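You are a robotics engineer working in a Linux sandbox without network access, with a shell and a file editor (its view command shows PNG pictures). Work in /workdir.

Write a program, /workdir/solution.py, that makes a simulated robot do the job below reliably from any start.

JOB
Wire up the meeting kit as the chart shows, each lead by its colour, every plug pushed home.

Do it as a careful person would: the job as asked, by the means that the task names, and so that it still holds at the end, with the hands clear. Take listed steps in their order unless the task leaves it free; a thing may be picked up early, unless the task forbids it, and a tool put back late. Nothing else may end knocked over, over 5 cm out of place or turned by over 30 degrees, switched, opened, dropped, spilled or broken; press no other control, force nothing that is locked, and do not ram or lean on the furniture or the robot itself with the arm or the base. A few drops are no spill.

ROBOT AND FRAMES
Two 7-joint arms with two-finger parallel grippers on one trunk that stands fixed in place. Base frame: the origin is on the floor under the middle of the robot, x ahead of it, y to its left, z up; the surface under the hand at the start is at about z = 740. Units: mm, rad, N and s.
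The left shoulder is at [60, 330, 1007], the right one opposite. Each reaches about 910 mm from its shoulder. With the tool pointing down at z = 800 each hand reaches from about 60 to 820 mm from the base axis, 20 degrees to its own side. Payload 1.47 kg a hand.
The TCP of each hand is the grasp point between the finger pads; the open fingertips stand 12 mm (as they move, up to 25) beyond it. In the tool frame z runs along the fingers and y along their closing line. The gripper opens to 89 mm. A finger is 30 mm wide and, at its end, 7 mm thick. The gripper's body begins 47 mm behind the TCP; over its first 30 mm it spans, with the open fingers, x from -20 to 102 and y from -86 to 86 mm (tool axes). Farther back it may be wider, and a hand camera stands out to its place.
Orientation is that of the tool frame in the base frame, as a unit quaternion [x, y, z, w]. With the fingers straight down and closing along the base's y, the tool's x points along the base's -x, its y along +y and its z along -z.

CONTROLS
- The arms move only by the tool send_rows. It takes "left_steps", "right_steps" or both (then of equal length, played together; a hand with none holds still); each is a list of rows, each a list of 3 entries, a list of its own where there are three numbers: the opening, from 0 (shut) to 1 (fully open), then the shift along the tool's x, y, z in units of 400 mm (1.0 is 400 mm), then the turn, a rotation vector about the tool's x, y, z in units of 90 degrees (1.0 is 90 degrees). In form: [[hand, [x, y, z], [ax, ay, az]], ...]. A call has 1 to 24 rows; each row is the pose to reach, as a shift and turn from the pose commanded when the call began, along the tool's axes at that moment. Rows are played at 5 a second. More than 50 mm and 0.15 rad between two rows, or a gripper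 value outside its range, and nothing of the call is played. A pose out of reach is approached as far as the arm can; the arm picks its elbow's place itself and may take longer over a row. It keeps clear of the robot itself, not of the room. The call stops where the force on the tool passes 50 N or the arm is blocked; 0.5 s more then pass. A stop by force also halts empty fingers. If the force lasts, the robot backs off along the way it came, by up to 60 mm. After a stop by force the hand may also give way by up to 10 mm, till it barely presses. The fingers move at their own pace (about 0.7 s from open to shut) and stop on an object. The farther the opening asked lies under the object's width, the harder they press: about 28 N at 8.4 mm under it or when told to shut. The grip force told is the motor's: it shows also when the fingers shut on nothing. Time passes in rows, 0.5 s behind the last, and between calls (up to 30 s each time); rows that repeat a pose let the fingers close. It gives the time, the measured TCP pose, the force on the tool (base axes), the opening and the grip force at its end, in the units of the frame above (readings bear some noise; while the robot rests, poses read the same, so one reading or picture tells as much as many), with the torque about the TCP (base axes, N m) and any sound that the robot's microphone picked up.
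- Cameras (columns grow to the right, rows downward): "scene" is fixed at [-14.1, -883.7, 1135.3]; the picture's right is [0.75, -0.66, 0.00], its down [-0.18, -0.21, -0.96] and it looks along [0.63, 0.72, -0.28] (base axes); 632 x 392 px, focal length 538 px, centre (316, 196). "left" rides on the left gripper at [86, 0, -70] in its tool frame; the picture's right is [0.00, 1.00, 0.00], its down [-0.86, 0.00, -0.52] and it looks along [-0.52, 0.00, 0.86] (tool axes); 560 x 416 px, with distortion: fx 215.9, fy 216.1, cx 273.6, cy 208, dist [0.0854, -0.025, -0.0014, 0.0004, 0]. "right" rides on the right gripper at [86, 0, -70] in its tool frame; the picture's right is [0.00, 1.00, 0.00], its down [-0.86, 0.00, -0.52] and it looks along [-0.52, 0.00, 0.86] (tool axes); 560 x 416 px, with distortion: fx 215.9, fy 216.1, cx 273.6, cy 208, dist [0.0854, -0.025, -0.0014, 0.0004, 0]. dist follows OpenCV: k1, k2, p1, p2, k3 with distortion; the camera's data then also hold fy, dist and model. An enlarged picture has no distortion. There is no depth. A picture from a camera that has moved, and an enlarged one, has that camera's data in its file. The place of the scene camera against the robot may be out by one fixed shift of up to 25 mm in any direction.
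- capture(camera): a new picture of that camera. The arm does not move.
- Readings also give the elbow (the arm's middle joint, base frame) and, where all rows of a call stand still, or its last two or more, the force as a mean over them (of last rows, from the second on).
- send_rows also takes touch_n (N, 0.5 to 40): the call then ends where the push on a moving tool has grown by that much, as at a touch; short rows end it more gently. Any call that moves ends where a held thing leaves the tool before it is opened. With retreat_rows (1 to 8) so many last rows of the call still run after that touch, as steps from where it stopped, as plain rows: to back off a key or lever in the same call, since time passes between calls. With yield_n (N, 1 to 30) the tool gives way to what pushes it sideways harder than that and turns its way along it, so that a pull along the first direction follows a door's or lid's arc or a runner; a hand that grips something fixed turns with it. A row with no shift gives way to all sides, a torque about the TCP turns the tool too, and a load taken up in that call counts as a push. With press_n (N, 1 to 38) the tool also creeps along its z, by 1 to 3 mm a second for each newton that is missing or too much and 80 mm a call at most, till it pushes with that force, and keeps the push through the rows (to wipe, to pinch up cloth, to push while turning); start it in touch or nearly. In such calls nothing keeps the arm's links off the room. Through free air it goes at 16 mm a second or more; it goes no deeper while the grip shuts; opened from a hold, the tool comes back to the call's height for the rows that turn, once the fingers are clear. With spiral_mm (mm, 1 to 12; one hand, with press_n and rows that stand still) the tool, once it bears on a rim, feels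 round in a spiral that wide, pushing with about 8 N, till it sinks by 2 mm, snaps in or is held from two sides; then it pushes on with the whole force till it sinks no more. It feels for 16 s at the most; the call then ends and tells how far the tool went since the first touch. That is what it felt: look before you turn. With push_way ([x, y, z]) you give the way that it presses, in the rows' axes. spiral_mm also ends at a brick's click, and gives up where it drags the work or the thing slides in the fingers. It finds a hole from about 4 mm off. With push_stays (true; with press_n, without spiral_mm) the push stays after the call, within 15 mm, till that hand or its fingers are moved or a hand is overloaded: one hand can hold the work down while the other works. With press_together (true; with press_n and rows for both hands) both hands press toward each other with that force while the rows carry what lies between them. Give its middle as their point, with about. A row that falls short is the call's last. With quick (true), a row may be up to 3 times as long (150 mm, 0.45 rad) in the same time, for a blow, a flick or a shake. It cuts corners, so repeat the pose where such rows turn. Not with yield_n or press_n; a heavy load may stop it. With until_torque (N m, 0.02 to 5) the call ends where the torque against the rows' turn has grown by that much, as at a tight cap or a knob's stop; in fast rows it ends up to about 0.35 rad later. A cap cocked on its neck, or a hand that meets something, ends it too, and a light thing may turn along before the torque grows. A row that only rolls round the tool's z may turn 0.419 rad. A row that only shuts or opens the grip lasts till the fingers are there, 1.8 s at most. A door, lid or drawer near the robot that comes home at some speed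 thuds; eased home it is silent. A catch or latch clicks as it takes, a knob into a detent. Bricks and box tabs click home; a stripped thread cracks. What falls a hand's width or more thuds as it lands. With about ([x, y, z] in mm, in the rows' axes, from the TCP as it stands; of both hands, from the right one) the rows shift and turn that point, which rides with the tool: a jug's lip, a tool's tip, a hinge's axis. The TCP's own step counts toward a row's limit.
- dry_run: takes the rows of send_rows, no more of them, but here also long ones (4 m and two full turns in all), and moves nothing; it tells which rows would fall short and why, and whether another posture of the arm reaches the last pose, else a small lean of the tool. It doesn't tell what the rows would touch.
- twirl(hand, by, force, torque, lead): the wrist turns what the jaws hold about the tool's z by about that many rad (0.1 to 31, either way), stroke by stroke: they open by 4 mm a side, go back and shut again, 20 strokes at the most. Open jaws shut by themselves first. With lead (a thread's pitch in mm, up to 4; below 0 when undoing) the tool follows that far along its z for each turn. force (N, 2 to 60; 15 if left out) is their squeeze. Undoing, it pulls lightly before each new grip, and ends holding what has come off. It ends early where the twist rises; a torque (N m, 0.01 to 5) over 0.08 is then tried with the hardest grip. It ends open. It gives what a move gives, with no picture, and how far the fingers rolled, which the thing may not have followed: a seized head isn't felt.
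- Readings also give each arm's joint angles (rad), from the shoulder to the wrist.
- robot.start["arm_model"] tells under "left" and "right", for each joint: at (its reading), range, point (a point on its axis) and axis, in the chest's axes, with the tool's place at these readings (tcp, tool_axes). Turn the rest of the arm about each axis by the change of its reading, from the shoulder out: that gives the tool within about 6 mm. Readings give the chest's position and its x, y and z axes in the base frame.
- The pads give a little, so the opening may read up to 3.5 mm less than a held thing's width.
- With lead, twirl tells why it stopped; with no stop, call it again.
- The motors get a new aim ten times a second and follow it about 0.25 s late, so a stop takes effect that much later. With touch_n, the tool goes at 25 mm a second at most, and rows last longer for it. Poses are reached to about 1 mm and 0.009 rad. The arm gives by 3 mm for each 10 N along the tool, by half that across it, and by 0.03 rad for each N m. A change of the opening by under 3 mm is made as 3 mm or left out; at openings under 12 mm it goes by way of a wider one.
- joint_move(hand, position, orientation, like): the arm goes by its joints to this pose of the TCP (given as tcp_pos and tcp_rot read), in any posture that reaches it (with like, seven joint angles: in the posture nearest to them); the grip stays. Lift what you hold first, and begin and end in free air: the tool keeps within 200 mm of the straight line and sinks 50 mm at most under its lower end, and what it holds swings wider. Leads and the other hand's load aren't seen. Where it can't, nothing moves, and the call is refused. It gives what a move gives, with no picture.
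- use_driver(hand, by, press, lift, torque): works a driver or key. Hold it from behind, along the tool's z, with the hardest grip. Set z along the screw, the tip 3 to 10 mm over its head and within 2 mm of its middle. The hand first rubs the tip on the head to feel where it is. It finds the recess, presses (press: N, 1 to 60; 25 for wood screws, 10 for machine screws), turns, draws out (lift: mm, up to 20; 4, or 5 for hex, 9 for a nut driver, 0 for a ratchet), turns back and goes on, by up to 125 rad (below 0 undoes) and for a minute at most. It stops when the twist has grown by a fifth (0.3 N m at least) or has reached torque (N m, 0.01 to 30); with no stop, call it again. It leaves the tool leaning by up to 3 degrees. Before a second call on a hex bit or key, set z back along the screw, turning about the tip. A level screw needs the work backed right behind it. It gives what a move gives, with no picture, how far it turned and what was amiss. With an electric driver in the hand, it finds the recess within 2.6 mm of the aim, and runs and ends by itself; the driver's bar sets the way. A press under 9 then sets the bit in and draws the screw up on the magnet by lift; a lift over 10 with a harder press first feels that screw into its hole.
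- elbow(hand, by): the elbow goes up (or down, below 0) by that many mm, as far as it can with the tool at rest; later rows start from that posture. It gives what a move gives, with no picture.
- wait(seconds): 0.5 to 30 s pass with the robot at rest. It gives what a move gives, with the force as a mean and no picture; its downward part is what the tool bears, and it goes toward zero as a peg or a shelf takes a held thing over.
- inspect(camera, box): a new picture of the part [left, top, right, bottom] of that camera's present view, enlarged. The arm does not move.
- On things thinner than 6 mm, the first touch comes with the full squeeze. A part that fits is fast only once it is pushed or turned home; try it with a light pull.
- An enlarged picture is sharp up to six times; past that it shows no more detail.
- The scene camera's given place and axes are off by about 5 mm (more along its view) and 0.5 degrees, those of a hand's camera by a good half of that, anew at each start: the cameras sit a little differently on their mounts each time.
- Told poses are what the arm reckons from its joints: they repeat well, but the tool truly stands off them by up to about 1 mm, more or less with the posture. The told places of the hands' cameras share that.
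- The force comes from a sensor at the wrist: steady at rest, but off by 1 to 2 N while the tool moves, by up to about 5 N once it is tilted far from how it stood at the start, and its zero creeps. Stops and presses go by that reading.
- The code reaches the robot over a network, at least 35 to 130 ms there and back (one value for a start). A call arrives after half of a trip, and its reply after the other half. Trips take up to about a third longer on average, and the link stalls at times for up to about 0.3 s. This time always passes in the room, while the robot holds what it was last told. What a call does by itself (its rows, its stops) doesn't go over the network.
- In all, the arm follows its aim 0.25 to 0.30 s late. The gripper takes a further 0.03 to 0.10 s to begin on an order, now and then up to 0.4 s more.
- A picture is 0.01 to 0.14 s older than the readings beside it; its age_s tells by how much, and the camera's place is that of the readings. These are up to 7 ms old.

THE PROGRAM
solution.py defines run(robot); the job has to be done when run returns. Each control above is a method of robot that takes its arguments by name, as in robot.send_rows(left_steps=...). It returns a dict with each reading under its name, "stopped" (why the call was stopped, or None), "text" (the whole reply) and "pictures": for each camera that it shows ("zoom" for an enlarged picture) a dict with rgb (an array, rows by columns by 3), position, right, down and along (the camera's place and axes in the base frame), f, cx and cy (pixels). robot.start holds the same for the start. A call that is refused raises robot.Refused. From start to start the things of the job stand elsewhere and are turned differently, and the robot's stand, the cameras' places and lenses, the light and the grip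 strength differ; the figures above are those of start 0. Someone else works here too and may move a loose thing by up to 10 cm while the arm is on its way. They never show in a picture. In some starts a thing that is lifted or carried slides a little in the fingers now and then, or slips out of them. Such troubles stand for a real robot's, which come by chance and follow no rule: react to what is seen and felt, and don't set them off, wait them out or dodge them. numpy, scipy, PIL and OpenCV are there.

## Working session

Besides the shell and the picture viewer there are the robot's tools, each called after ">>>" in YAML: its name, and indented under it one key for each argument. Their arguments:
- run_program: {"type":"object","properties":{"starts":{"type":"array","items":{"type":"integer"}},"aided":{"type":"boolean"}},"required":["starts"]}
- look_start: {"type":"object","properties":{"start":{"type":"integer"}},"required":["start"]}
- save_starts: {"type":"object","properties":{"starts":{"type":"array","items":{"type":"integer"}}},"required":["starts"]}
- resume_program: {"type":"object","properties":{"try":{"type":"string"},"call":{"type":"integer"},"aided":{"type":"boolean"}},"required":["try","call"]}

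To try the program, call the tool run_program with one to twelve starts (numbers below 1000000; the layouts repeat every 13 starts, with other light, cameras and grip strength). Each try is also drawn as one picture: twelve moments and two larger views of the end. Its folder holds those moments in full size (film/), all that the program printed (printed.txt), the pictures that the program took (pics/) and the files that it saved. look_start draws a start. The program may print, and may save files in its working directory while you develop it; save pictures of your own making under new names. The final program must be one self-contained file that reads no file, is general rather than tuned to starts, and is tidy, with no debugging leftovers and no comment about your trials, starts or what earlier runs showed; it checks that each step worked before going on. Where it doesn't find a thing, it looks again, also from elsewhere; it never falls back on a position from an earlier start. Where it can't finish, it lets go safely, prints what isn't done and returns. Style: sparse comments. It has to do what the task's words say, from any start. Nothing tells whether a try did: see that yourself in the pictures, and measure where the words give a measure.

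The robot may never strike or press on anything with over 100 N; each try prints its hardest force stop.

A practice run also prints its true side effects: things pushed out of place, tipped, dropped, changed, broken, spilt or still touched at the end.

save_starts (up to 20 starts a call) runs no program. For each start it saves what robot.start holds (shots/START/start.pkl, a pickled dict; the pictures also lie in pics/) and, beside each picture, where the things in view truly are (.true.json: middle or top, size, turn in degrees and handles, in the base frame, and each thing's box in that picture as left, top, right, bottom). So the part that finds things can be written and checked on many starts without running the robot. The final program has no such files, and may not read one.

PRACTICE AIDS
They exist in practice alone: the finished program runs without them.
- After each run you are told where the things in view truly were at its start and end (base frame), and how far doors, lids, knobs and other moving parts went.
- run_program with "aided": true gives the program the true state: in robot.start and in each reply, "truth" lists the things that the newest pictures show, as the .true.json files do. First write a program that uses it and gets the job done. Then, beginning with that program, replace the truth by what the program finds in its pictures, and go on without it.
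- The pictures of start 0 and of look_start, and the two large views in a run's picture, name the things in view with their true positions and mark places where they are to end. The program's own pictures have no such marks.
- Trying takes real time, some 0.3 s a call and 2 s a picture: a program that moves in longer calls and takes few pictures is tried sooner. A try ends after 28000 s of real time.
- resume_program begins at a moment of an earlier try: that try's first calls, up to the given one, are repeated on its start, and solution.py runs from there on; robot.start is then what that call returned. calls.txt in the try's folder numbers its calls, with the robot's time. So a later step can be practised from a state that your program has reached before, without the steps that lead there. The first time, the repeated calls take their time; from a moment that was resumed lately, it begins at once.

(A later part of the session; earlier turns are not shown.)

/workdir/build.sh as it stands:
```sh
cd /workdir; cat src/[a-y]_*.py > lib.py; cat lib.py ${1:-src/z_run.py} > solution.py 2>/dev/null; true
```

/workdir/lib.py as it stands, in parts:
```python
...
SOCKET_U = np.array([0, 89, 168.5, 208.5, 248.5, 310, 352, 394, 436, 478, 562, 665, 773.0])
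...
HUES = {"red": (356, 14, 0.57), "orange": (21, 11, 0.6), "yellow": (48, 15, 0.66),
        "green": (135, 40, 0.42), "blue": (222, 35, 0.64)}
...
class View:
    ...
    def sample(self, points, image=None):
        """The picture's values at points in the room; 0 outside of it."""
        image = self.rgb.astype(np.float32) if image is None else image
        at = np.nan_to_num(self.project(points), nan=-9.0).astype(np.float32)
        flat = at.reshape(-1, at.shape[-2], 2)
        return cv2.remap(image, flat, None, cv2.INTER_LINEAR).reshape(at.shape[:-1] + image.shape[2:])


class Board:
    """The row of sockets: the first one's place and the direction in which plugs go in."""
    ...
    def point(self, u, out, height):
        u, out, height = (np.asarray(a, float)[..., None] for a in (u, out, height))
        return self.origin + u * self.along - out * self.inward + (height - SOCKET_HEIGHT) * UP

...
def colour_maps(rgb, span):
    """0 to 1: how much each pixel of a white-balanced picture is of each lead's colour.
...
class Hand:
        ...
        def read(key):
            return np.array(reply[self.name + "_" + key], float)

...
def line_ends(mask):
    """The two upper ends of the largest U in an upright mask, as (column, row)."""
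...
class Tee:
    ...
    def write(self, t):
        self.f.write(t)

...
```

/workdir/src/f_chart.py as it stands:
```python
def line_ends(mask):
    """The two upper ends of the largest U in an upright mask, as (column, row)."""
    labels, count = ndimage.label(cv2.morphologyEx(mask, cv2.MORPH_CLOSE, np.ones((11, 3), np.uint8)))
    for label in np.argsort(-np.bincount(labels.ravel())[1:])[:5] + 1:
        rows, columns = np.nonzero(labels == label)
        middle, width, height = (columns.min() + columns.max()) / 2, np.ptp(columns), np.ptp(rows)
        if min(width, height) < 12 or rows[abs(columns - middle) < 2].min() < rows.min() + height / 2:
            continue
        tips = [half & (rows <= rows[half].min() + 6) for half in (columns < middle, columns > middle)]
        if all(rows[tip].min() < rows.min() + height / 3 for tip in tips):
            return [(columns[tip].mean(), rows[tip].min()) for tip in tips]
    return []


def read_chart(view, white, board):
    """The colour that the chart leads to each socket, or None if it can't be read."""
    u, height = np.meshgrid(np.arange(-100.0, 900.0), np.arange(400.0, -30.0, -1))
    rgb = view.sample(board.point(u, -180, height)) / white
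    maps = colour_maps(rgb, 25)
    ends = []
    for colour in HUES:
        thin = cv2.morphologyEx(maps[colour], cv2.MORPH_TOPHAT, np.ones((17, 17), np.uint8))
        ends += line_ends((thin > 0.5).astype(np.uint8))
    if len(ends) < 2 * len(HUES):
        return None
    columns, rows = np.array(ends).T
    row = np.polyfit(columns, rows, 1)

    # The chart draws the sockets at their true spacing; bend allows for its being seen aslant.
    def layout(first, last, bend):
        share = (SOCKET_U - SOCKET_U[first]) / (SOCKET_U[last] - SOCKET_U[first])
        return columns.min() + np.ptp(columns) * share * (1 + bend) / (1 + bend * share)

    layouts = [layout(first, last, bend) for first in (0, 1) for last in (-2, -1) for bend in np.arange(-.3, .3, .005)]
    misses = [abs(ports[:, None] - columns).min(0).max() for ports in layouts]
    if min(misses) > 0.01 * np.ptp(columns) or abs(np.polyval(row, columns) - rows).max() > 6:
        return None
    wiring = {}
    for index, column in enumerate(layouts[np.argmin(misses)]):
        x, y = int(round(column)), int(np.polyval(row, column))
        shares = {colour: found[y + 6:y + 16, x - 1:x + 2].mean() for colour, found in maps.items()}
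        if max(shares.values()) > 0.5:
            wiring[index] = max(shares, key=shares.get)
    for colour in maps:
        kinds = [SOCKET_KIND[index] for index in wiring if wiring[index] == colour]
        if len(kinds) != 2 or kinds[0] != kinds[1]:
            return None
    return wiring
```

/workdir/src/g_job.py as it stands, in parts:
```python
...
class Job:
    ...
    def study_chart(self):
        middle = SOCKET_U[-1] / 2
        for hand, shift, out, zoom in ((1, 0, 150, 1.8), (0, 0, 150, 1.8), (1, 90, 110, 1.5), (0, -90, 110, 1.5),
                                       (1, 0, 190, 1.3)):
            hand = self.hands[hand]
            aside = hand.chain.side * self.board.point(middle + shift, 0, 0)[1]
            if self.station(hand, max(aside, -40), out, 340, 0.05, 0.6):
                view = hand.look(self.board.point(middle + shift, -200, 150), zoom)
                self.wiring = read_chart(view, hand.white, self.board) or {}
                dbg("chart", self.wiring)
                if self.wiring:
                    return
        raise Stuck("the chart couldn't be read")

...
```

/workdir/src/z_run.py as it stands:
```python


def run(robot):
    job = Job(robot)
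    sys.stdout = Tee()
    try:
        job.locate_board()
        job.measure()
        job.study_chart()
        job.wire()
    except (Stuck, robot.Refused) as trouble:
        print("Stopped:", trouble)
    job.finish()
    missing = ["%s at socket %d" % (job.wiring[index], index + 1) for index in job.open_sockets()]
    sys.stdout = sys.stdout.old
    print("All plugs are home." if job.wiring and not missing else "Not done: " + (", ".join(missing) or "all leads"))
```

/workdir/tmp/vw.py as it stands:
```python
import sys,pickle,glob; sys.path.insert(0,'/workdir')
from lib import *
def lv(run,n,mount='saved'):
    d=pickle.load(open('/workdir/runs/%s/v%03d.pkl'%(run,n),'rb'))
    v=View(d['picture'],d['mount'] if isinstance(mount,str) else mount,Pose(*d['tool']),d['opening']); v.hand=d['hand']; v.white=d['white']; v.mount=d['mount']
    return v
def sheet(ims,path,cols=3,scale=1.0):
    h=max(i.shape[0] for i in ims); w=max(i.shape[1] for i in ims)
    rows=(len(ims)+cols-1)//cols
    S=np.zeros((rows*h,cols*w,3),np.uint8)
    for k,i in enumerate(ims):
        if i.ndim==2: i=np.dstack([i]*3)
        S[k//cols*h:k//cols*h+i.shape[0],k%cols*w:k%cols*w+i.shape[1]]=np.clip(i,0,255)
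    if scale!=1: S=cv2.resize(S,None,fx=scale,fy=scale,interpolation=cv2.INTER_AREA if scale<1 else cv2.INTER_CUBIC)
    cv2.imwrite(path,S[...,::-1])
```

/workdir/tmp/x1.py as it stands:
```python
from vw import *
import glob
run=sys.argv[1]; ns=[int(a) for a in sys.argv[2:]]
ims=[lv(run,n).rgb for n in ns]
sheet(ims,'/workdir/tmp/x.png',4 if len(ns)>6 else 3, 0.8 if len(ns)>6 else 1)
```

View /workdir/tmp/x.png

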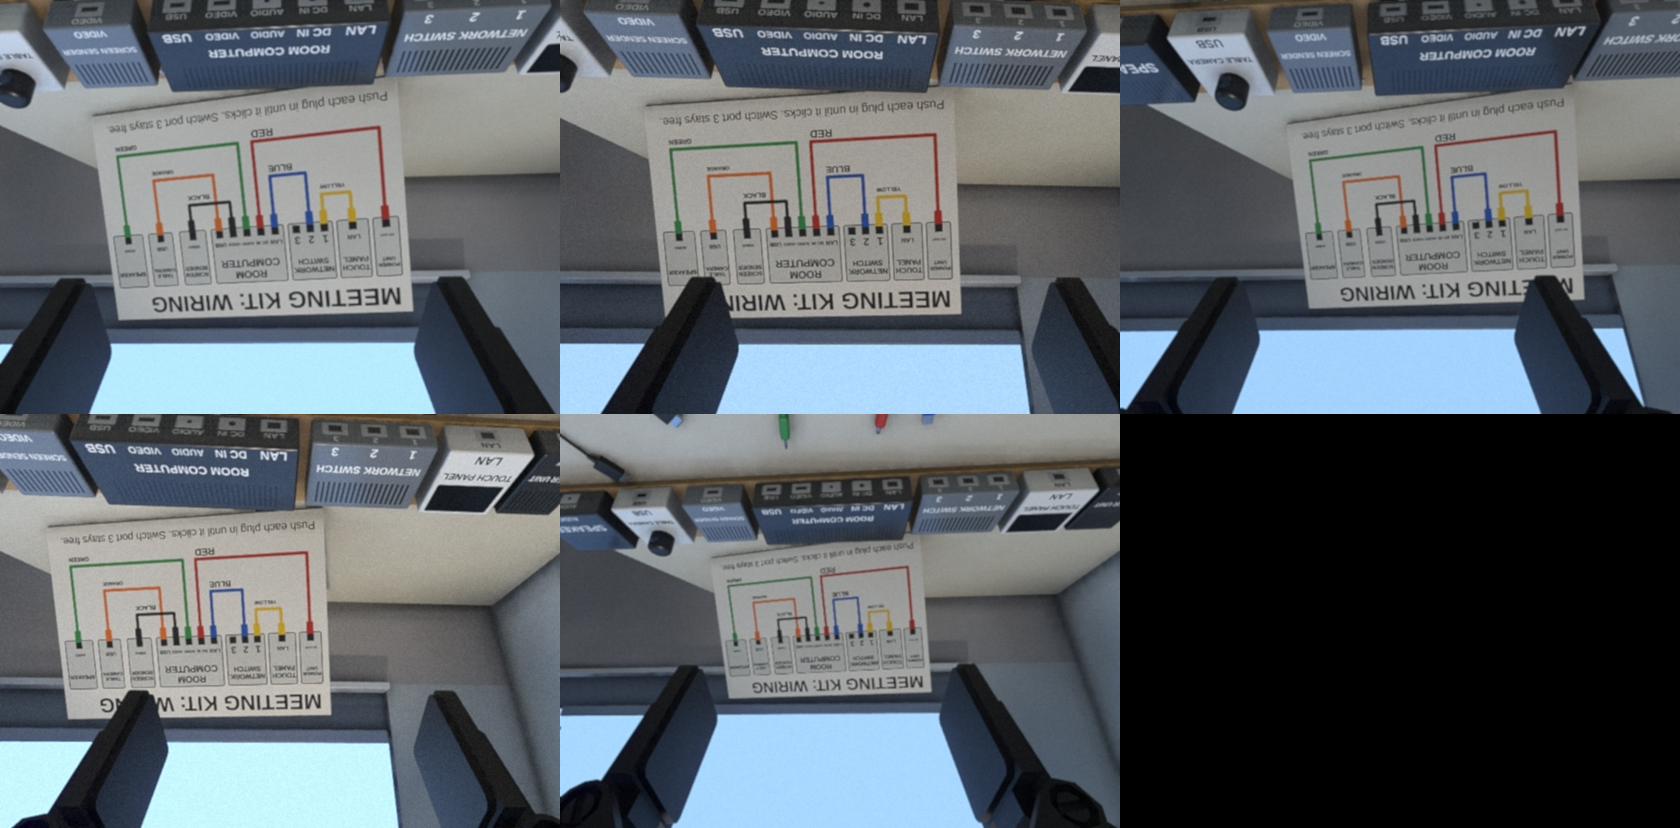

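```bash
cd /workdir/tmp; cat >> vw.py <<'E'
import re
def lboard(run):
    log=open('/workdir/runs/%s/log.txt'%run).read()
    x=np.array([float(a) for a in re.findall(r'^calib .*\[(.*?)\]$',log,re.M)[-1].split()])
    t=np.mean([float(re.findall(r'table %s ([\d.]+)'%h,log)[-1]) for h in('left','right')])
    return Board([x[0],x[1],t+28],x[2]/1000,SOCKET_U+x[15:])
def pics_before(run,word):
    out=[]
    for l in open('/workdir/runs/%s/log.txt'%run):
        w=l.split()
        if w and w[0]=='pic': pic=int(w[1])
        if w and w[0]==word: out.append((pic,l.strip()))
    return out
E
cat > t_chart.py <<'E'
from vw import *
ims=[]
for run,ns in (('015_start8',(11,12,14)),('010_start2',(11,))):
  board=lboard(run)
  for n in ns:
    view=lv(run,n); white=view.white
    u, height = np.meshgrid(np.arange(-100.0, 900.0), np.arange(400.0, -30.0, -1))
    rgb = view.sample(board.point(u, -180, height)) / white
    maps = colour_maps(rgb, 25)
    vis=np.zeros(rgb.shape)
    for colour,c in zip(maps,((255,0,0),(255,128,0),(255,255,0),(0,255,0),(0,80,255),(200,200,200))):
        thin = cv2.morphologyEx(maps[colour], cv2.MORPH_TOPHAT, np.ones((17, 17), np.uint8))
        if colour!='black': print(run,n,colour,np.round(line_ends((thin > 0.5).astype(np.uint8))).tolist())
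        vis[maps[colour]>0.5]=c
    ims+=[rgb[:,100:900]*200,vis[:,100:900]]
    print(white)
sheet(ims,'x.png',2,0.9)
E
python3 t_chart.py
```

```text
015_start8 11 red [[365.0, 224.0], [512.0, 216.0]]
015_start8 11 orange [[561.0, 213.0], [632.0, 209.0]]
015_start8 11 yellow [[404.0, 222.0], [437.0, 220.0]]
015_start8 11 green []
015_start8 11 blue [[454.0, 219.0], [495.0, 217.0]]
[154.82 159.47 159.69]
015_start8 12 red [[363.0, 222.0], [508.0, 214.0]]
015_start8 12 orange [[557.0, 211.0], [626.0, 207.0]]
015_start8 12 yellow [[401.0, 219.0], [434.0, 218.0]]
015_start8 12 green []
015_start8 12 blue [[450.0, 217.0], [491.0, 215.0]]
[181.72 180.36 173.69]
015_start8 14 red [[359.0, 219.0], [501.0, 211.0]]
015_start8 14 orange [[548.0, 207.0], [616.0, 204.0]]
015_start8 14 yellow [[397.0, 217.0], [429.0, 215.0]]
015_start8 14 green [[536.0, 307.0], [689.0, 304.0]]
015_start8 14 blue []
[181.72 180.36 173.69]
010_start2 11 red [[394.0, 226.0], [541.0, 215.0]]
010_start2 11 orange [[589.0, 211.0], [657.0, 206.0]]
010_start2 11 yellow [[433.0, 223.0], [467.0, 220.0]]
010_start2 11 green []
010_start2 11 blue [[483.0, 220.0], [524.0, 216.0]]
[152.09 152.85 146.66]
```

View /workdir/tmp/x.png

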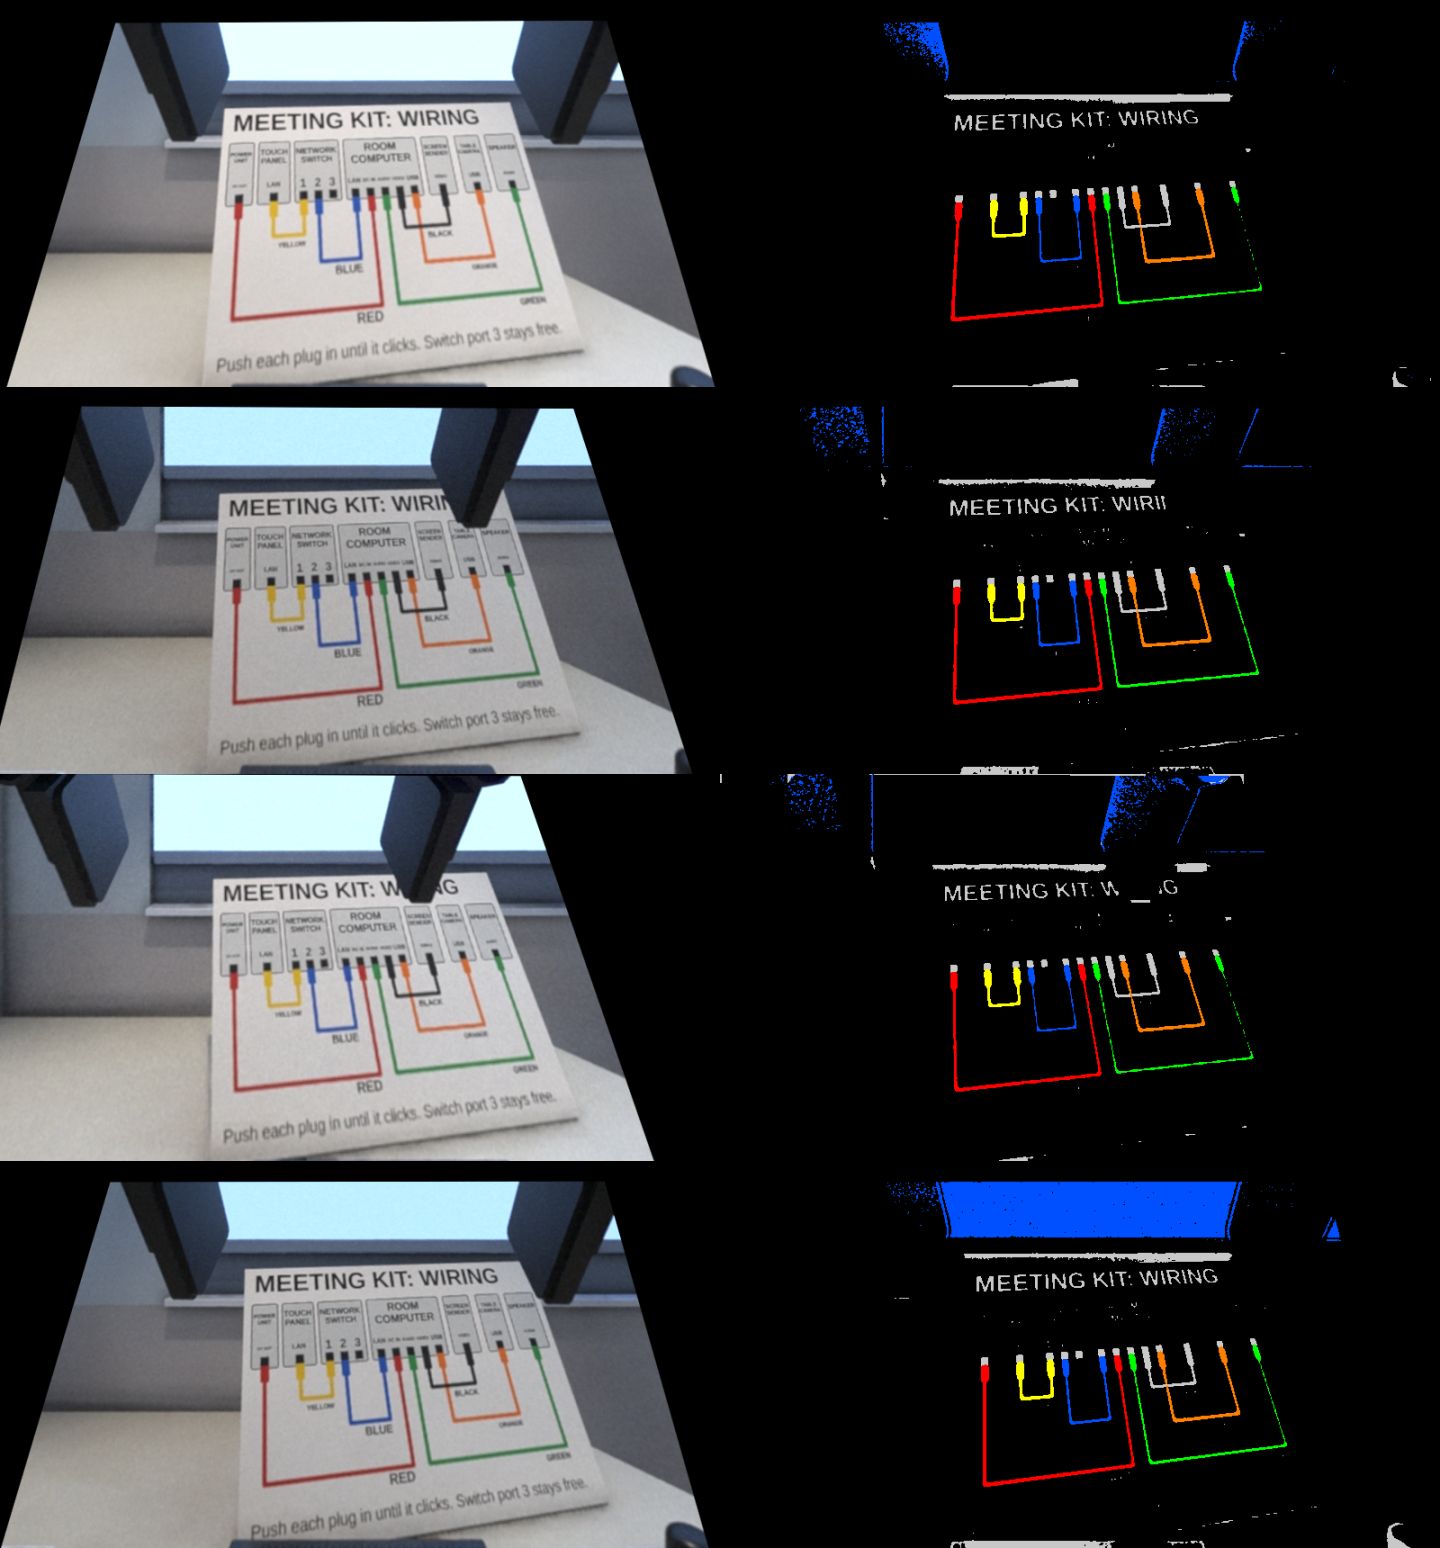

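```bash
cd /workdir; python3 - <<'E'
p='src/f_chart.py'; s=open(p).read()
a=s.index('def read_chart'); b=s.index('    # The chart draws')
s=s[:a]+'''def read_chart(view, board):
    """The colour that the chart leads to each socket, or None if it can't be read."""
    u, height = np.meshgrid(np.arange(-100.0, 900.0), np.arange(400.0, -30.0, -1))
    rgb = cv2.GaussianBlur(view.sample(board.point(u, -180, height)), (0, 0), 0.7)
    paper = cv2.morphologyEx(cv2.blur(rgb, (3, 3)), cv2.MORPH_CLOSE, np.ones((21, 21), np.uint8))
    maps = colour_maps(rgb / (paper + 1), 25)
    pairs = [line_ends((maps[colour] > 0.12).astype(np.uint8)) for colour in HUES]
    pairs = np.array([pair for pair in pairs if pair])
    if len(pairs) < 4:
        return None
    in_row = [abs(np.polyval(np.polyfit(*pair.T, 1), pairs[..., 0]) - pairs[..., 1]).max(1) < 5 for pair in pairs]
    columns, rows = pairs[max(in_row, key=sum)].reshape(-1, 2).T
    if len(columns) < 8:
        return None
    row = np.polyfit(columns, rows, 1)

'''+s[b:]
s=s.replace('''    if min(misses) > 0.01 * np.ptp(columns) or abs(np.polyval(row, columns) - rows).max() > 6:''','''    if min(misses) > 0.01 * np.ptp(columns):''')
s=s.replace('''        shares = {colour: found[y + 6:y + 16, x - 1:x + 2].mean() for colour, found in maps.items()}
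        if max(shares.values()) > 0.5:''','''        shares = {colour: found[y + 6:y + 16, x - 3:x + 4].max(1).mean() for colour, found in maps.items()}
        shares["black"] -= max(shares[colour] for colour in HUES)
        if max(shares.values()) > 0.5:''')
s=s.replace("np.ones((11, 3), np.uint8)","np.ones((11, 5), np.uint8)")
open(p,'w').write(s)
p='src/g_job.py'; s=open(p).read()
s=s.replace("read_chart(view, hand.white, self.board)","read_chart(view, self.board)")
open(p,'w').write(s)
E
bash build.sh; cd tmp; cat > t_chart2.py <<'E'
from vw import *
import glob,os
W={0: 'red', 1: 'yellow', 2: 'yellow', 3: 'blue', 5: 'blue', 6: 'red', 7: 'green', 8: 'black', 9: 'orange', 10: 'black', 11: 'orange', 12: 'green'}
rng=np.random.default_rng(0)
for run in sorted(os.listdir('/workdir/runs')):
    if run[:3] not in sys.argv[1:]: continue
    try: board=lboard(run)
    except Exception: continue
    for n,_ in pics_before(run,'chart'):
        v=lv(run,n); raw=v.rgb.astype(np.float32); out=''
        for blur,noise,gain,sat in ((0,0,1,1),(1.0,0,1,1),(0,5,1,1),(0.7,3,0.5,1),(0,0,1.5,1),(0.5,2,(1.15,1,0.85),1),(0.5,2,(0.85,1,1.15),1),(0.5,2,1,0.75)):
            im=cv2.GaussianBlur(raw,(0,0),blur) if blur else raw
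            im=im.mean(2,keepdims=True)*(1-sat)+sat*im
            v.rgb=np.clip(im*np.array(gain)+rng.normal(0,noise+1e-6,im.shape),0,255).astype(np.uint8)
            w=read_chart(v,board)
            out+='.' if w==W else 'n' if w is None else 'W'
        print(run,n,out,end='; ')
E
python3 t_chart2.py 010 015
```

```text
010_start1 11 ........; 010_start2 11 ........; 010_start2 12 ........; 010_start3 13 ........; 010_start4 11 ........; 015_start10 11 ........; 015_start11 11 ........; 015_start12 11 ........; 015_start13 11 ........; 015_start17 11 ........; 015_start5 11 ........; 015_start6 11 ........; 015_start7 11 ........; 015_start8 11 ........; 015_start8 12 ........; 015_start8 13 ........; 015_start8 14 .......n; 015_start8 15 nnnnnnnn; 
```

```bash
cd /workdir/tmp; python3 x1.py 015_start17 12 13 43 48 53 54 98 99; grep -n "TAKE orange 11" -A9 ../runs/015_start17/log.txt | cut -c1-170 | sed -n '1,10p;56,72p'; python3 - <<'E'
import json,glob
E
```

```text
346:=== TAKE orange 11
347-plan right False 0.619
348-   right 354.1 [ 606.5 -169.6  845.7] F [-0.4  0.2  0. ] o 30.8 j7 1.182 el -240.2  
349-   pic 54 right 649
350-close 1.136 0.372 [-1.21 -1.89 -0.02] -0.59 -0.001
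351-close 0.55 0.09 [ 38.71 -30.41  -0.  ] -2.097 -0.0
352-close 0.514 0.07 [-75.21  37.21   0.  ] 2.74 0.0
353-=== SETBACK orange
354-   right 359.7 [ 500.9 -290.9 1000.4] F [ 0.   0.  -0.3] o 30.8 j7 -2.819 el -358.1  
355-   pic 55 left 216
583:=== TAKE orange 11
584-plan right False 0.76
585-   right 601.4 [ 613.9 -191.5  845.3] F [-0.3 -0.6 -0.5] o 30.8 j7 -1.768 el -342.8  
586-   pic 98 right 649
587-close 1.25 0.681 [-58.62  10.55   0.02] 2.713 -0.012
588-close 0.668 0.221 [-12.96  -8.01   0.03] -0.356 -0.011
589-close 0.465 0.072 [ 71.73 -65.84   0.01] 0.775 0.0
590-plan right False 0.559
591-   right 606.1 [ 602.6 -172.7  845.3] F [-0.6 -0.5 -0.6] o 30.8 j7 1.487 el -244.0  
592-   pic 99 right 654
--
618:=== TAKE orange 11
619-plan right False 0.76
620-   right 649.9 [ 614.  -191.2  845.9] F [-0.4  0.2 -0.2] o 30.8 j7 -1.766 el -343.1  
621-   pic 110 right 649
622-close 1.25 0.708 [-58.77  10.39   0.03] 2.713 -0.015
623-close 0.469 0.071 [ 71.39 -66.1    0.  ] 0.774 0.001
```

View /workdir/tmp/x.png

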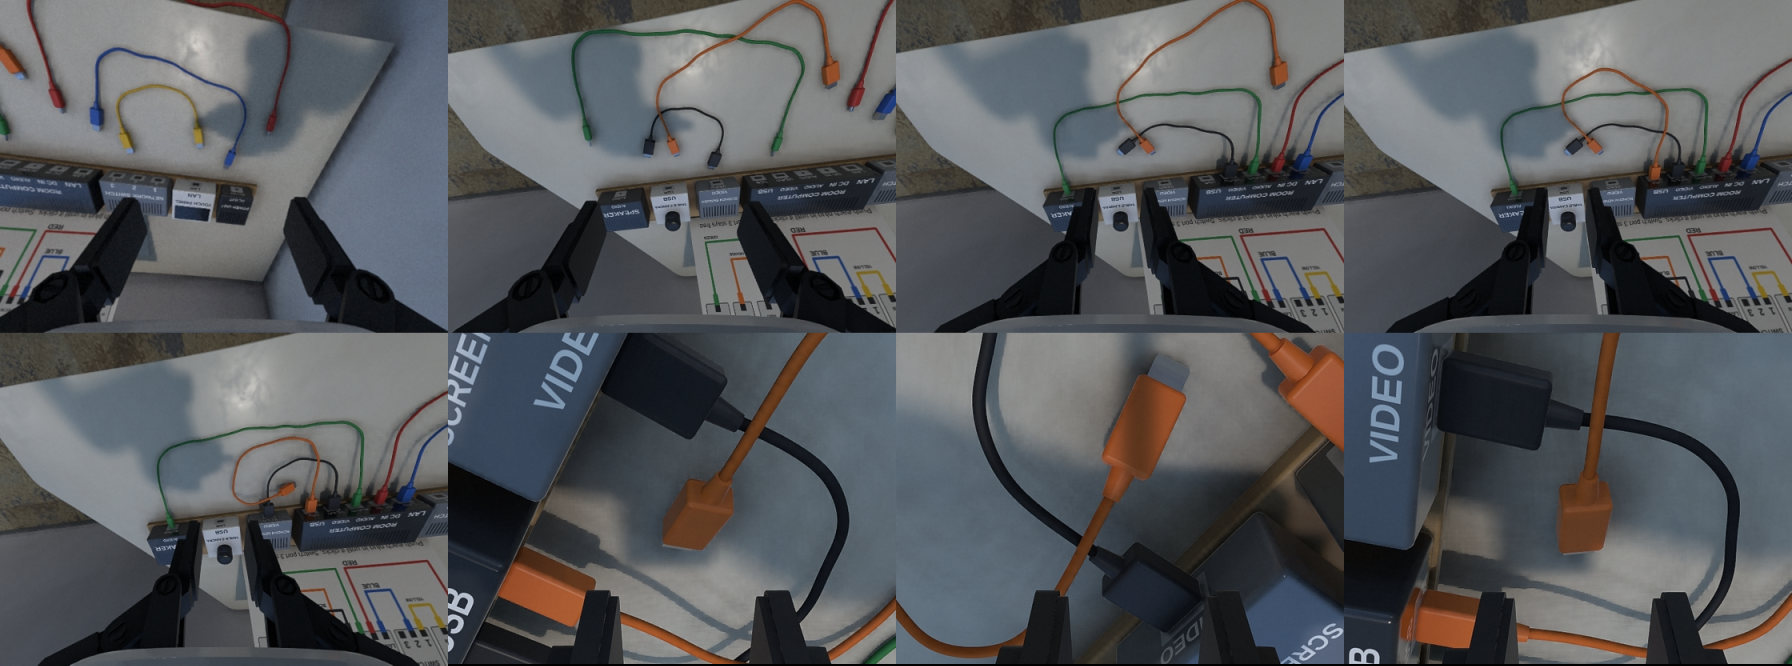

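```bash
cd /workdir/tmp; python3 x1.py 015_start11 70 72 73 74 84 87 93 96; cp x.png y.png; grep -n "passed its limit" -B14 ../runs/015_start11/log.txt | cut -c1-200; grep -n "TAKE blue 5" -A14 ../runs/015_start11/log.txt | cut -c1-150 | head -16; python3 x1.py 015_start5 45 47 50 53 56 69 72 75 78 81 84 86
```

```text
516-   pic 82 right 649
517-close 0.967 0.764 [-23.32  -0.91  -0.11] -3.093 0.019
518-close 0.621 0.459 [16.64  1.51 -0.04] 0.065 0.007
519-plan right False 0.246
520-   right 527.0 [431.2   5.5 844.2] F [-0.4  0.4  0.7] o 22.8 j7 0.553 el -244.0  
521-   pic 83 right 654
522-close 1.021 0.774 [-29.68   1.76   0.68] 3.141 0.021
523-plan right False 0.25
524-   right 531.5 [422.4   2.3 843.7] F [0.1 0.  0.2] o 22.8 j7 -2.574 el -250.9  
525-   pic 84 right 654
526-close 0.937 0.901 [-0.14  1.56  0.58] -0.002 0.018
527-   TRUTH hover blue est-true [ 0.73 -1.31 -1.05] yaw 0.094 tilt 90 [740.0, 754.0]
528-grasp 2 [1.82 2.11 0.99 2.12 1.1  4.46 2.58 5.06 2.4  4.7 ]
529-   right 533.3 [417.2   2.6 825.5] F [-0.2  0.1  0.4] o 22.8 j7 -2.564 el -245.8  
530:   right 536.3 [418.4   3.1 777.3] F [-0.9 -0.3  2.7] o 23.1 j7 -2.552 el -228.0  stopped in row 12 (right hand): the force on the tool passed its limit at 50 N (the readings are from after the st
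471:=== TAKE blue 5
472-plan right False 0.042
473-   right 494.1 [415.7   2.9 844.2] F [ 0.  -0.3 -0.1] o 22.8 j7 -2.529 el -248.9  
474-   pic 72 right 649
475-close 0.964 0.755 [-23.07  -0.66  -0.1 ] -3.095 0.024
476-close 0.616 0.898 [ 6.81  0.85 -0.26] 0.052 0.009
477-plan right False 0.247
478-   right 499.5 [431.3   6.2 844.1] F [-0.1  0.3  0.3] o 22.8 j7 0.562 el -244.9  
479-   pic 73 right 649
480-close 1.003 0.764 [-29.59   1.98   0.68] -3.139 0.024
481-plan right False 0.251
482-   right 504.0 [422.2   1.8 843.9] F [-0.2  0.4  0.5] o 22.8 j7 -2.562 el -254.3  
483-   pic 74 right 649
484-close 0.977 0.764 [-30.33   2.25   0.69] 3.136 0.023
485-close 0.66 0.627 [1.23 2.12 0.7 ] -0.004 0.016
--
```

View /workdir/tmp/y.png

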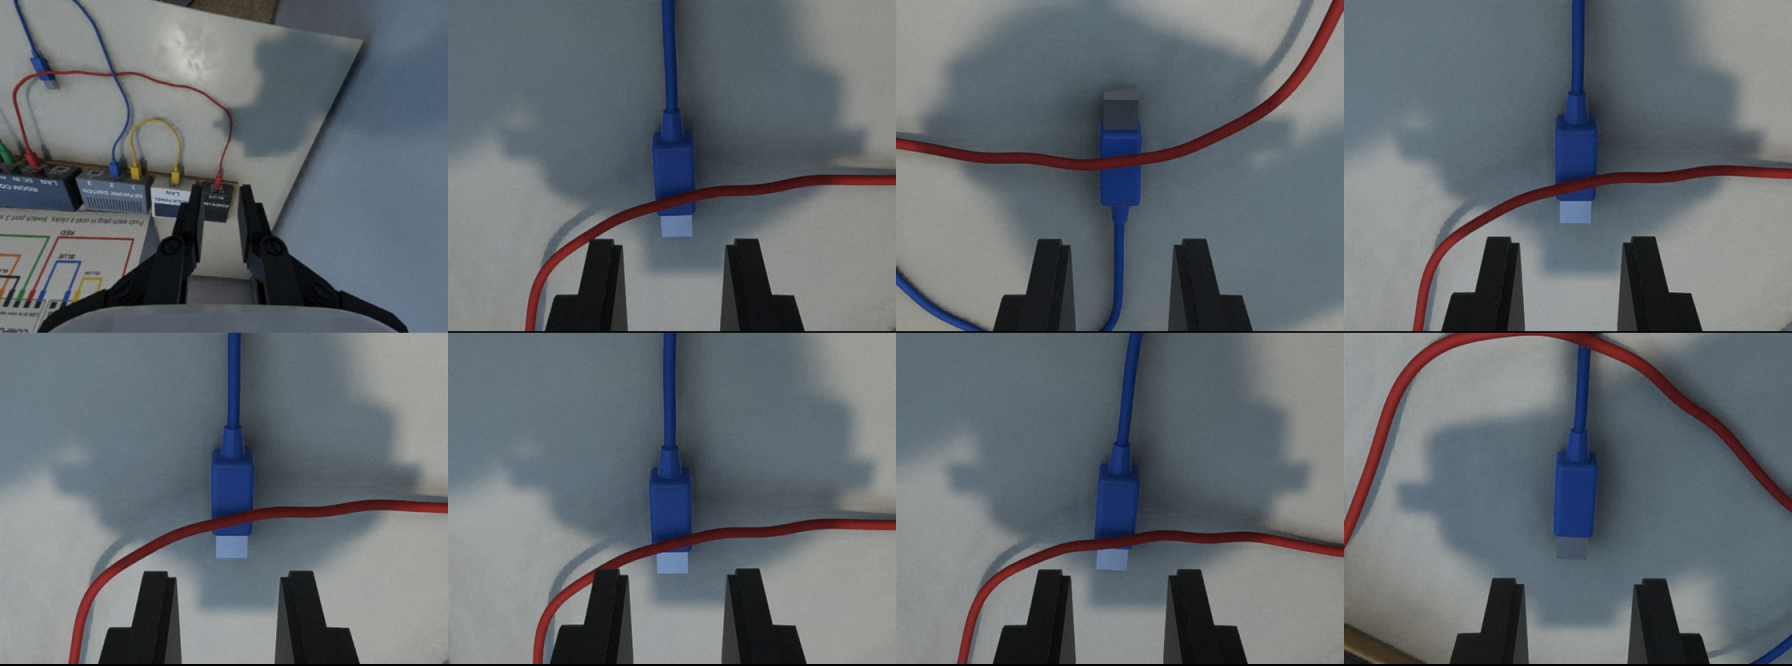

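View /workdir/tmp/x.png

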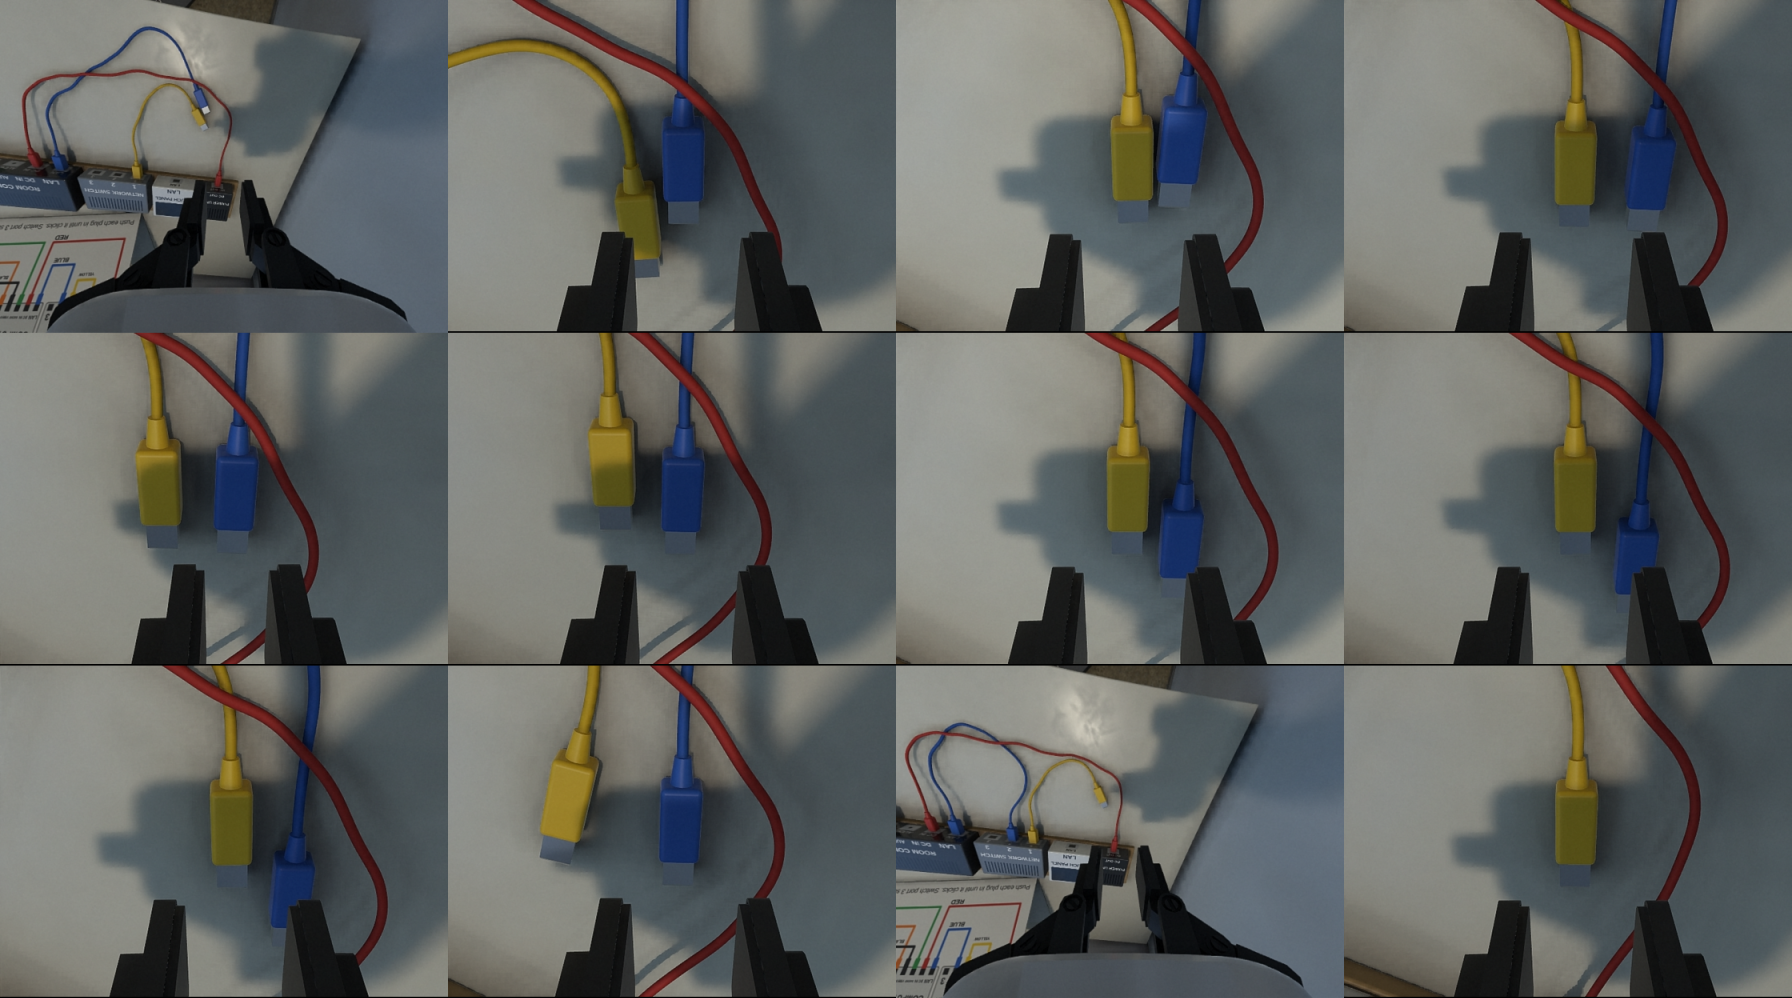

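```bash
cd /workdir; bash tmp/sm.sh 015_start7 015_start10 015_start12 015_start13 | cut -c1-120 | grep -v "snap -[0-9.]*>$"; cat > tmp/twin.py <<'E'
import re,os,sys,numpy as np
U=np.array([0, 89, 168.5, 208.5, 248.5, 310, 352, 394, 436, 478, 562, 665, 773.0])
rows=[]
for run in sorted(os.listdir('/workdir/runs')):
    if run[:3] not in sys.argv[1:]: continue
    ev=[]
    for l in open('/workdir/runs/%s/log.txt'%run):
        if l.startswith('survey'): ev.append(['S',eval(l.split(' ',2)[2])])
        elif l.startswith('costs'): ev[-1].append(eval(l[6:]))
        elif l.startswith('=== TAKE'): w=l.split(); ev.append(['T',w[2],int(w[3]),True])
        elif l.startswith('=== SETBACK'): ev[-1][3]=False
    for i,e in enumerate(ev):
        if e[0]=='T' and e[3] and i+1<len(ev):
            before,costs=ev[i-1][1],ev[i-1][2]; after=ev[i+1][1]
            same=[(c,p) for c,p in zip(costs,before) if p[0]==e[1]]
            same.sort(key=lambda a:a[0])
            aft=[p for p in after if p[0]==e[1]]
            oth=[]
            for p in before:
                if p[0]!=e[1]:
                    d=[np.hypot(*np.subtract(p[1],q[1])) for q in after if q[0]==p[0]]
                    if d and min(d)>12: oth.append('%s%d'%(p[0][:3],min(d)))
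            if len(same)==2 and aft:
                p,t=same[0][1],same[1][1]
                rows.append((e[1],e[2],'%s %s plug %s move (%d,%d) twin %s moved %s yaw %.2f->%.2f %s'%(run[4:],e[2],p[1],U[e[2]]-p[1][0],-p[1][1],t[1],np.subtract(aft[0][1],t[1]).astype(int),t[2],aft[0][2],oth)))
            elif oth: rows.append(('zz'+e[1],e[2],'%s %d second %s'%(run[4:],e[2],oth)))
for r in sorted(rows): print(r[0],r[2])
E
python3 tmp/twin.py 010 015
```

```text
## 015_start7
 board [700. 306. 768.] 0.0 0.81 STOP table left 740.246 STOP table right 739.357 calib 36 0.204 chartOK
 463.0 orange 11 R p69 c1.24/0.88 g5 w-0.2 set down 16.8 SETBACK
 v0:-0.16/0.94 v1:-0.01/0.95 v2:0.76/0.97 v3:-1.08/0.94 v5:1.29/1.0 v6:0.43/0.99 v7:0.3/0.97 v8:0.24/0.62 v9:0.79/0.99 v
## 015_start10
 board [696. 304. 768.] 0.0 0.747 STOP table left 740.36 STOP table right 740.56 calib 34 0.142 chartOK
 382.9 blue 3 L p59 c1.15/0.88 gS slide [20.06 -7.05  0.  ] STOP SETBACK
 397.2 blue 3 L p62 c1.16/1.0 g5 w-0.1 set down 14.9 SETBACK
 v0:-0.36/0.99 v1:-0.06/0.96 v2:0.35/0.87 v3:0.33/1.0 v5:-0.88/0.99 v6:-0.6/1.0 v7:-0.02/0.91 v8:-1.93/0.59 v9:0.87/0.91
## 015_start12
 board [700. 352. 768.] 0.0 0.838 STOP table left 740.06 STOP table right 740.36 calib 37 0.165 chartOK
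 v0:-0.03/0.85 v1:0.59/0.96 v2:0.68/0.92 v3:-0.64/1.0 v5:-0.85/0.93 v6:-0.8/1.0 v7:-0.21/0.97 v8:-0.16/0.49 v9:0.4/0.91 
## 015_start13
 board [652. 304. 768.] 0.0 0.775 STOP table left 740.26 STOP table right 740.06 calib 36 0.154 chartOK
 v0:-0.51/0.92 v1:0.01/0.92 v2:0.39/0.91 v3:0.23/1.0 v5:0.48/0.98 v6:-0.03/0.99 v7:-0.64/0.83 v8:-0.81/0.49 v9:-0.07/0.9
black start1 8 plug [573.0, 23.0] move (-137,-23) twin [709.0, 53.0] moved [-89  13] yaw -0.26->-0.65 []
black start11 8 plug [531.0, 37.0] move (-95,-37) twin [669.0, 13.0] moved [-60  23] yaw 0.13->-0.39 []
black start12 8 plug [551.0, 32.0] move (-115,-32) twin [683.0, 78.0] moved [-57  -1] yaw -0.26->-0.79 []
black start13 8 plug [539.0, 25.0] move (-103,-25) twin [679.0, 17.0] moved [-67  24] yaw 0.00->-0.52 []
black start17 8 plug [569.0, 30.0] move (-133,-30) twin [699.0, 80.0] moved [-54  -3] yaw -0.39->-0.92 ['ora53']
black start2 8 plug [423.0, 29.0] move (13,-29) twin [631.0, 127.0] moved [-7  2] yaw -0.92->-1.05 []
black start3 8 plug [507.0, 49.0] move (-71,-49) twin [681.0, 60.0] moved [-57   8] yaw -0.39->-0.65 []
black start4 8 plug [567.0, 30.0] move (-131,-30) twin [699.0, 80.0] moved [-53   0] yaw -0.39->-1.05 ['ora52']
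black start5 8 plug [569.0, 64.0] move (-133,-64) twin [701.0, 20.0] moved [-85  29] yaw 0.26->-0.52 []
black start6 8 plug [541.0, 63.0] move (-105,-63) twin [679.0, 43.0] moved [-64  14] yaw 0.13->-0.52 []
black start7 8 plug [549.0, 102.0] move (-113,-102) twin [675.0, 42.0] moved [-59  13] yaw 0.39->-0.52 []
black start10 10 plug [643.0, 60.0] move (-81,-60) twin [512.0, 148.0] moved [-32   0] yaw 0.65->0.65 []
blue start11 3 plug [39.0, 141.0] move (169,-141) twin [287.0, 157.0] moved [4 0] yaw 0.00->0.13 []
blue start12 3 plug [43.0, 105.0] move (165,-105) twin [297.0, 113.0] moved [-3  4] yaw 0.00->0.52 []
blue start13 3 plug [75.0, 145.0] move (133,-145) twin [337.0, 167.0] moved [-2  0] yaw -0.13->0.00 []
blue start7 3 plug [47.0, 192.0] move (161,-192) twin [291.0, 128.0] moved [6 2] yaw 0.26->0.39 []
blue start1 5 plug [274.0, 39.0] move (36,-39) twin [36.0, 125.0] moved [ 0 -2] yaw 0.79->0.79 []
blue start17 5 plug [283.0, 90.0] move (27,-90) twin [27.0, 45.0] moved [-4  2] yaw -0.13->0.13 []
blue start2 5 plug [271.0, 49.0] move (39,-49) twin [17.0, 23.0] moved [-2  1] yaw 0.00->0.26 ['red371']
blue start3 5 plug [307.0, 107.0] move (3,-107) twin [49.0, 105.0] moved [-6 -2] yaw 0.00->0.26 []
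blue start4 5 plug [283.0, 90.0] move (27,-90) twin [27.0, 47.0] moved [-4  0] yaw -0.13->0.13 []
blue start5 5 plug [293.0, 90.0] move (17,-90) twin [47.0, 160.0] moved [-4 -1] yaw 0.26->0.52 []
blue start6 5 plug [297.0, 103.0] move (13,-103) twin [35.0, 115.0] moved [-4 -1] yaw 0.13->0.39 []
green start1 7 plug [453.0, 23.0] move (-59,-23) twin [823.0, 81.0] moved [-2  2] yaw -0.26->-0.26 []
green start12 7 plug [429.0, 103.0] move (-35,-103) twin [791.0, 17.0] moved [-2  2] yaw 0.13->0.13 []
green start13 7 plug [435.0, 63.0] move (-41,-63) twin [805.0, 71.0] moved [6 1] yaw 0.00->-0.26 []
green start3 7 plug [453.0, 79.0] move (-59,-79) twin [819.0, 152.0] moved [-2  0] yaw -0.26->-0.39 []
green start10 12 plug [809.0, 107.0] move (-36,-107) twin [437.0, 71.0] moved [0 2] yaw 0.00->0.00 []
green start11 12 plug [787.0, 50.0] move (-14,-50) twin [447.0, 196.0] moved [-2 -4] yaw 0.39->0.39 []
green start17 12 plug [805.0, 125.0] move (-32,-125) twin [443.0, 49.0] moved [ 2 -2] yaw -0.13->-0.13 []
green start4 12 plug [805.0, 125.0] move (-32,-125) twin [443.0, 49.0] moved [0 0] yaw -0.13->-0.13 []
green start5 12 plug [829.0, 21.0] move (-56,-21) twin [457.0, 41.0] moved [0 0] yaw 0.13->0.13 []
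green start6 12 plug [781.0, 51.0] move (-8,-51) twin [411.0, 85.0] moved [-2 -4] yaw 0.13->0.13 ['ora30']
green start7 12 plug [813.0, 63.0] move (-40,-63) twin [445.0, 97.0] moved [2 0] yaw 0.13->0.13 []
orange start1 9 plug [501.0, 45.0] move (-23,-45) twin [743.0, 125.0] moved [ 2 -1] yaw -0.26->-0.39 []
orange start11 9 plug [469.0, 103.0] move (9,-103) twin [725.0, 111.0] moved [4 2] yaw 0.00->-0.13 []
orange start12 9 plug [493.0, 83.0] move (-15,-83) twin [735.0, 71.0] moved [ 0 -4] yaw 0.13->0.00 []
orange start13 9 plug [471.0, 93.0] move (7,-93) twin [723.0, 53.0] moved [-2  0] yaw 0.13->0.13 []
orange start17 9 plug [379.0, 160.0] move (99,-160) twin [586.0, 69.0] moved [-4  1] yaw 0.52->0.65 []
orange start2 9 plug [519.0, 93.0] move (-41,-93) twin [767.0, 41.0] moved [0 0] yaw 0.00->-0.13 []
orange start3 9 plug [517.0, 26.0] move (-39,-26) twin [749.0, 141.0] moved [0 0] yaw -0.52->-0.52 []
orange start4 9 plug [377.0, 160.0] move (101,-160) twin [587.0, 69.0] moved [-3  1] yaw 0.52->0.65 []
orange start6 9 plug [493.0, 78.0] move (-15,-78) twin [715.0, 160.0] moved [ 0 -2] yaw -0.39->-0.39 []
orange start7 9 plug [491.0, 94.0] move (-13,-94) twin [721.0, 145.0] moved [-4 -5] yaw -0.13->-0.26 []
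orange start10 11 plug [733.0, 93.0] move (-68,-93) twin [481.0, 61.0] moved [ 0 -2] yaw -0.13->-0.13 []
orange start5 11 plug [717.0, 145.0] move (-52,-145) twin [461.0, 153.0] moved [0 0] yaw 0.00->0.00 []
red start1 0 plug [-17.0, 51.0] move (17,-51) twin [349.0, 129.0] moved [0 0] yaw -0.26->-0.26 []
red start11 0 plug [-81.0, 9.0] move (81,-9) twin [293.0, 27.0] moved [0 0] yaw -0.13->-0.13 []
red start13 0 plug [31.0, 55.0] move (-31,-55) twin [401.0, 57.0] moved [0 0] yaw 0.00->0.00 ['yel15']
red start5 0 plug [-35.0, 125.0] move (35,-125) twin [337.0, 141.0] moved [0 0] yaw -0.13->-0.13 []
red start10 6 plug [355.0, 100.0] move (-3,-100) twin [3.0, 222.0] moved [-4 -1] yaw 0.39->0.52 ['blu22']
red start12 6 plug [-11.0, 189.0] move (363,-189) twin [347.0, 95.0] moved [-358   94] yaw 0.26->0.26 []
red start17 6 plug [333.0, 115.0] move (19,-115) twin [-41.0, 133.0] moved [-2  0] yaw 0.13->0.26 []
red start3 6 plug [355.0, 133.0] move (-3,-133) twin [-9.0, 181.0] moved [-6  0] yaw 0.13->0.26 []
red start4 6 plug [333.0, 115.0] move (19,-115) twin [-41.0, 133.0] moved [4 0] yaw 0.13->0.13 []
red start6 6 plug [365.0, 117.0] move (-13,-117) twin [-3.0, 125.0] moved [0 0] yaw 0.00->0.00 []
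red start7 6 plug [331.0, 57.0] move (21,-57) twin [-37.0, 120.0] moved [0 0] yaw 0.26->0.26 []
yellow start10 1 plug [107.0, 48.0] move (-18,-48) twin [235.0, 104.0] moved [5 2] yaw -0.39->-0.65 []
yellow start12 1 plug [165.0, 57.0] move (-76,-57) twin [299.0, 17.0] moved [-44  21] yaw 0.26->-0.39 []
yellow start2 1 plug [109.0, 35.0] move (-20,-35) twin [227.0, 107.0] moved [ 8 -4] yaw -0.52->-0.52 []
yellow start7 1 plug [145.0, 127.0] move (-56,-127) twin [259.0, 45.0] moved [-4 -3] yaw 0.52->-0.39 []
yellow start1 2 plug [205.0, 89.0] move (-36,-89) twin [69.0, 51.0] moved [ 0 -2] yaw -0.26->-0.26 []
yellow start11 2 plug [209.0, 54.0] move (-40,-54) twin [73.0, 20.0] moved [0 2] yaw -0.26->-0.39 []
yellow start13 2 plug [209.0, 76.0] move (-40,-76) twin [75.0, 38.0] moved [-4  6] yaw -0.26->-0.26 []
yellow start17 2 plug [231.0, 57.0] move (-62,-57) twin [91.0, 91.0] moved [-50 -36] yaw 0.26->0.00 []
yellow start3 2 plug [229.0, 103.0] move (-60,-103) twin [103.0, 34.0] moved [1 2] yaw -0.39->-0.65 []
yellow start4 2 plug [231.0, 57.0] move (-62,-57) twin [91.0, 92.0] moved [-48 -29] yaw 0.26->0.00 []
yellow start5 2 plug [235.0, 103.0] move (-66,-103) twin [95.0, 138.0] moved [-48 -13] yaw 0.26->0.52 []
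yellow start6 2 plug [243.0, 150.0] move (-74,-150) twin [105.0, 122.0] moved [-62 -34] yaw -0.26->0.26 []
zzblack start17 10 second ['ora77']
zzblue start5 3 second ['yel32']
zzgreen start7 7 second ['ora23']
zzorange start10 9 second ['bla41']
zzorange start2 11 second ['bla23']
```

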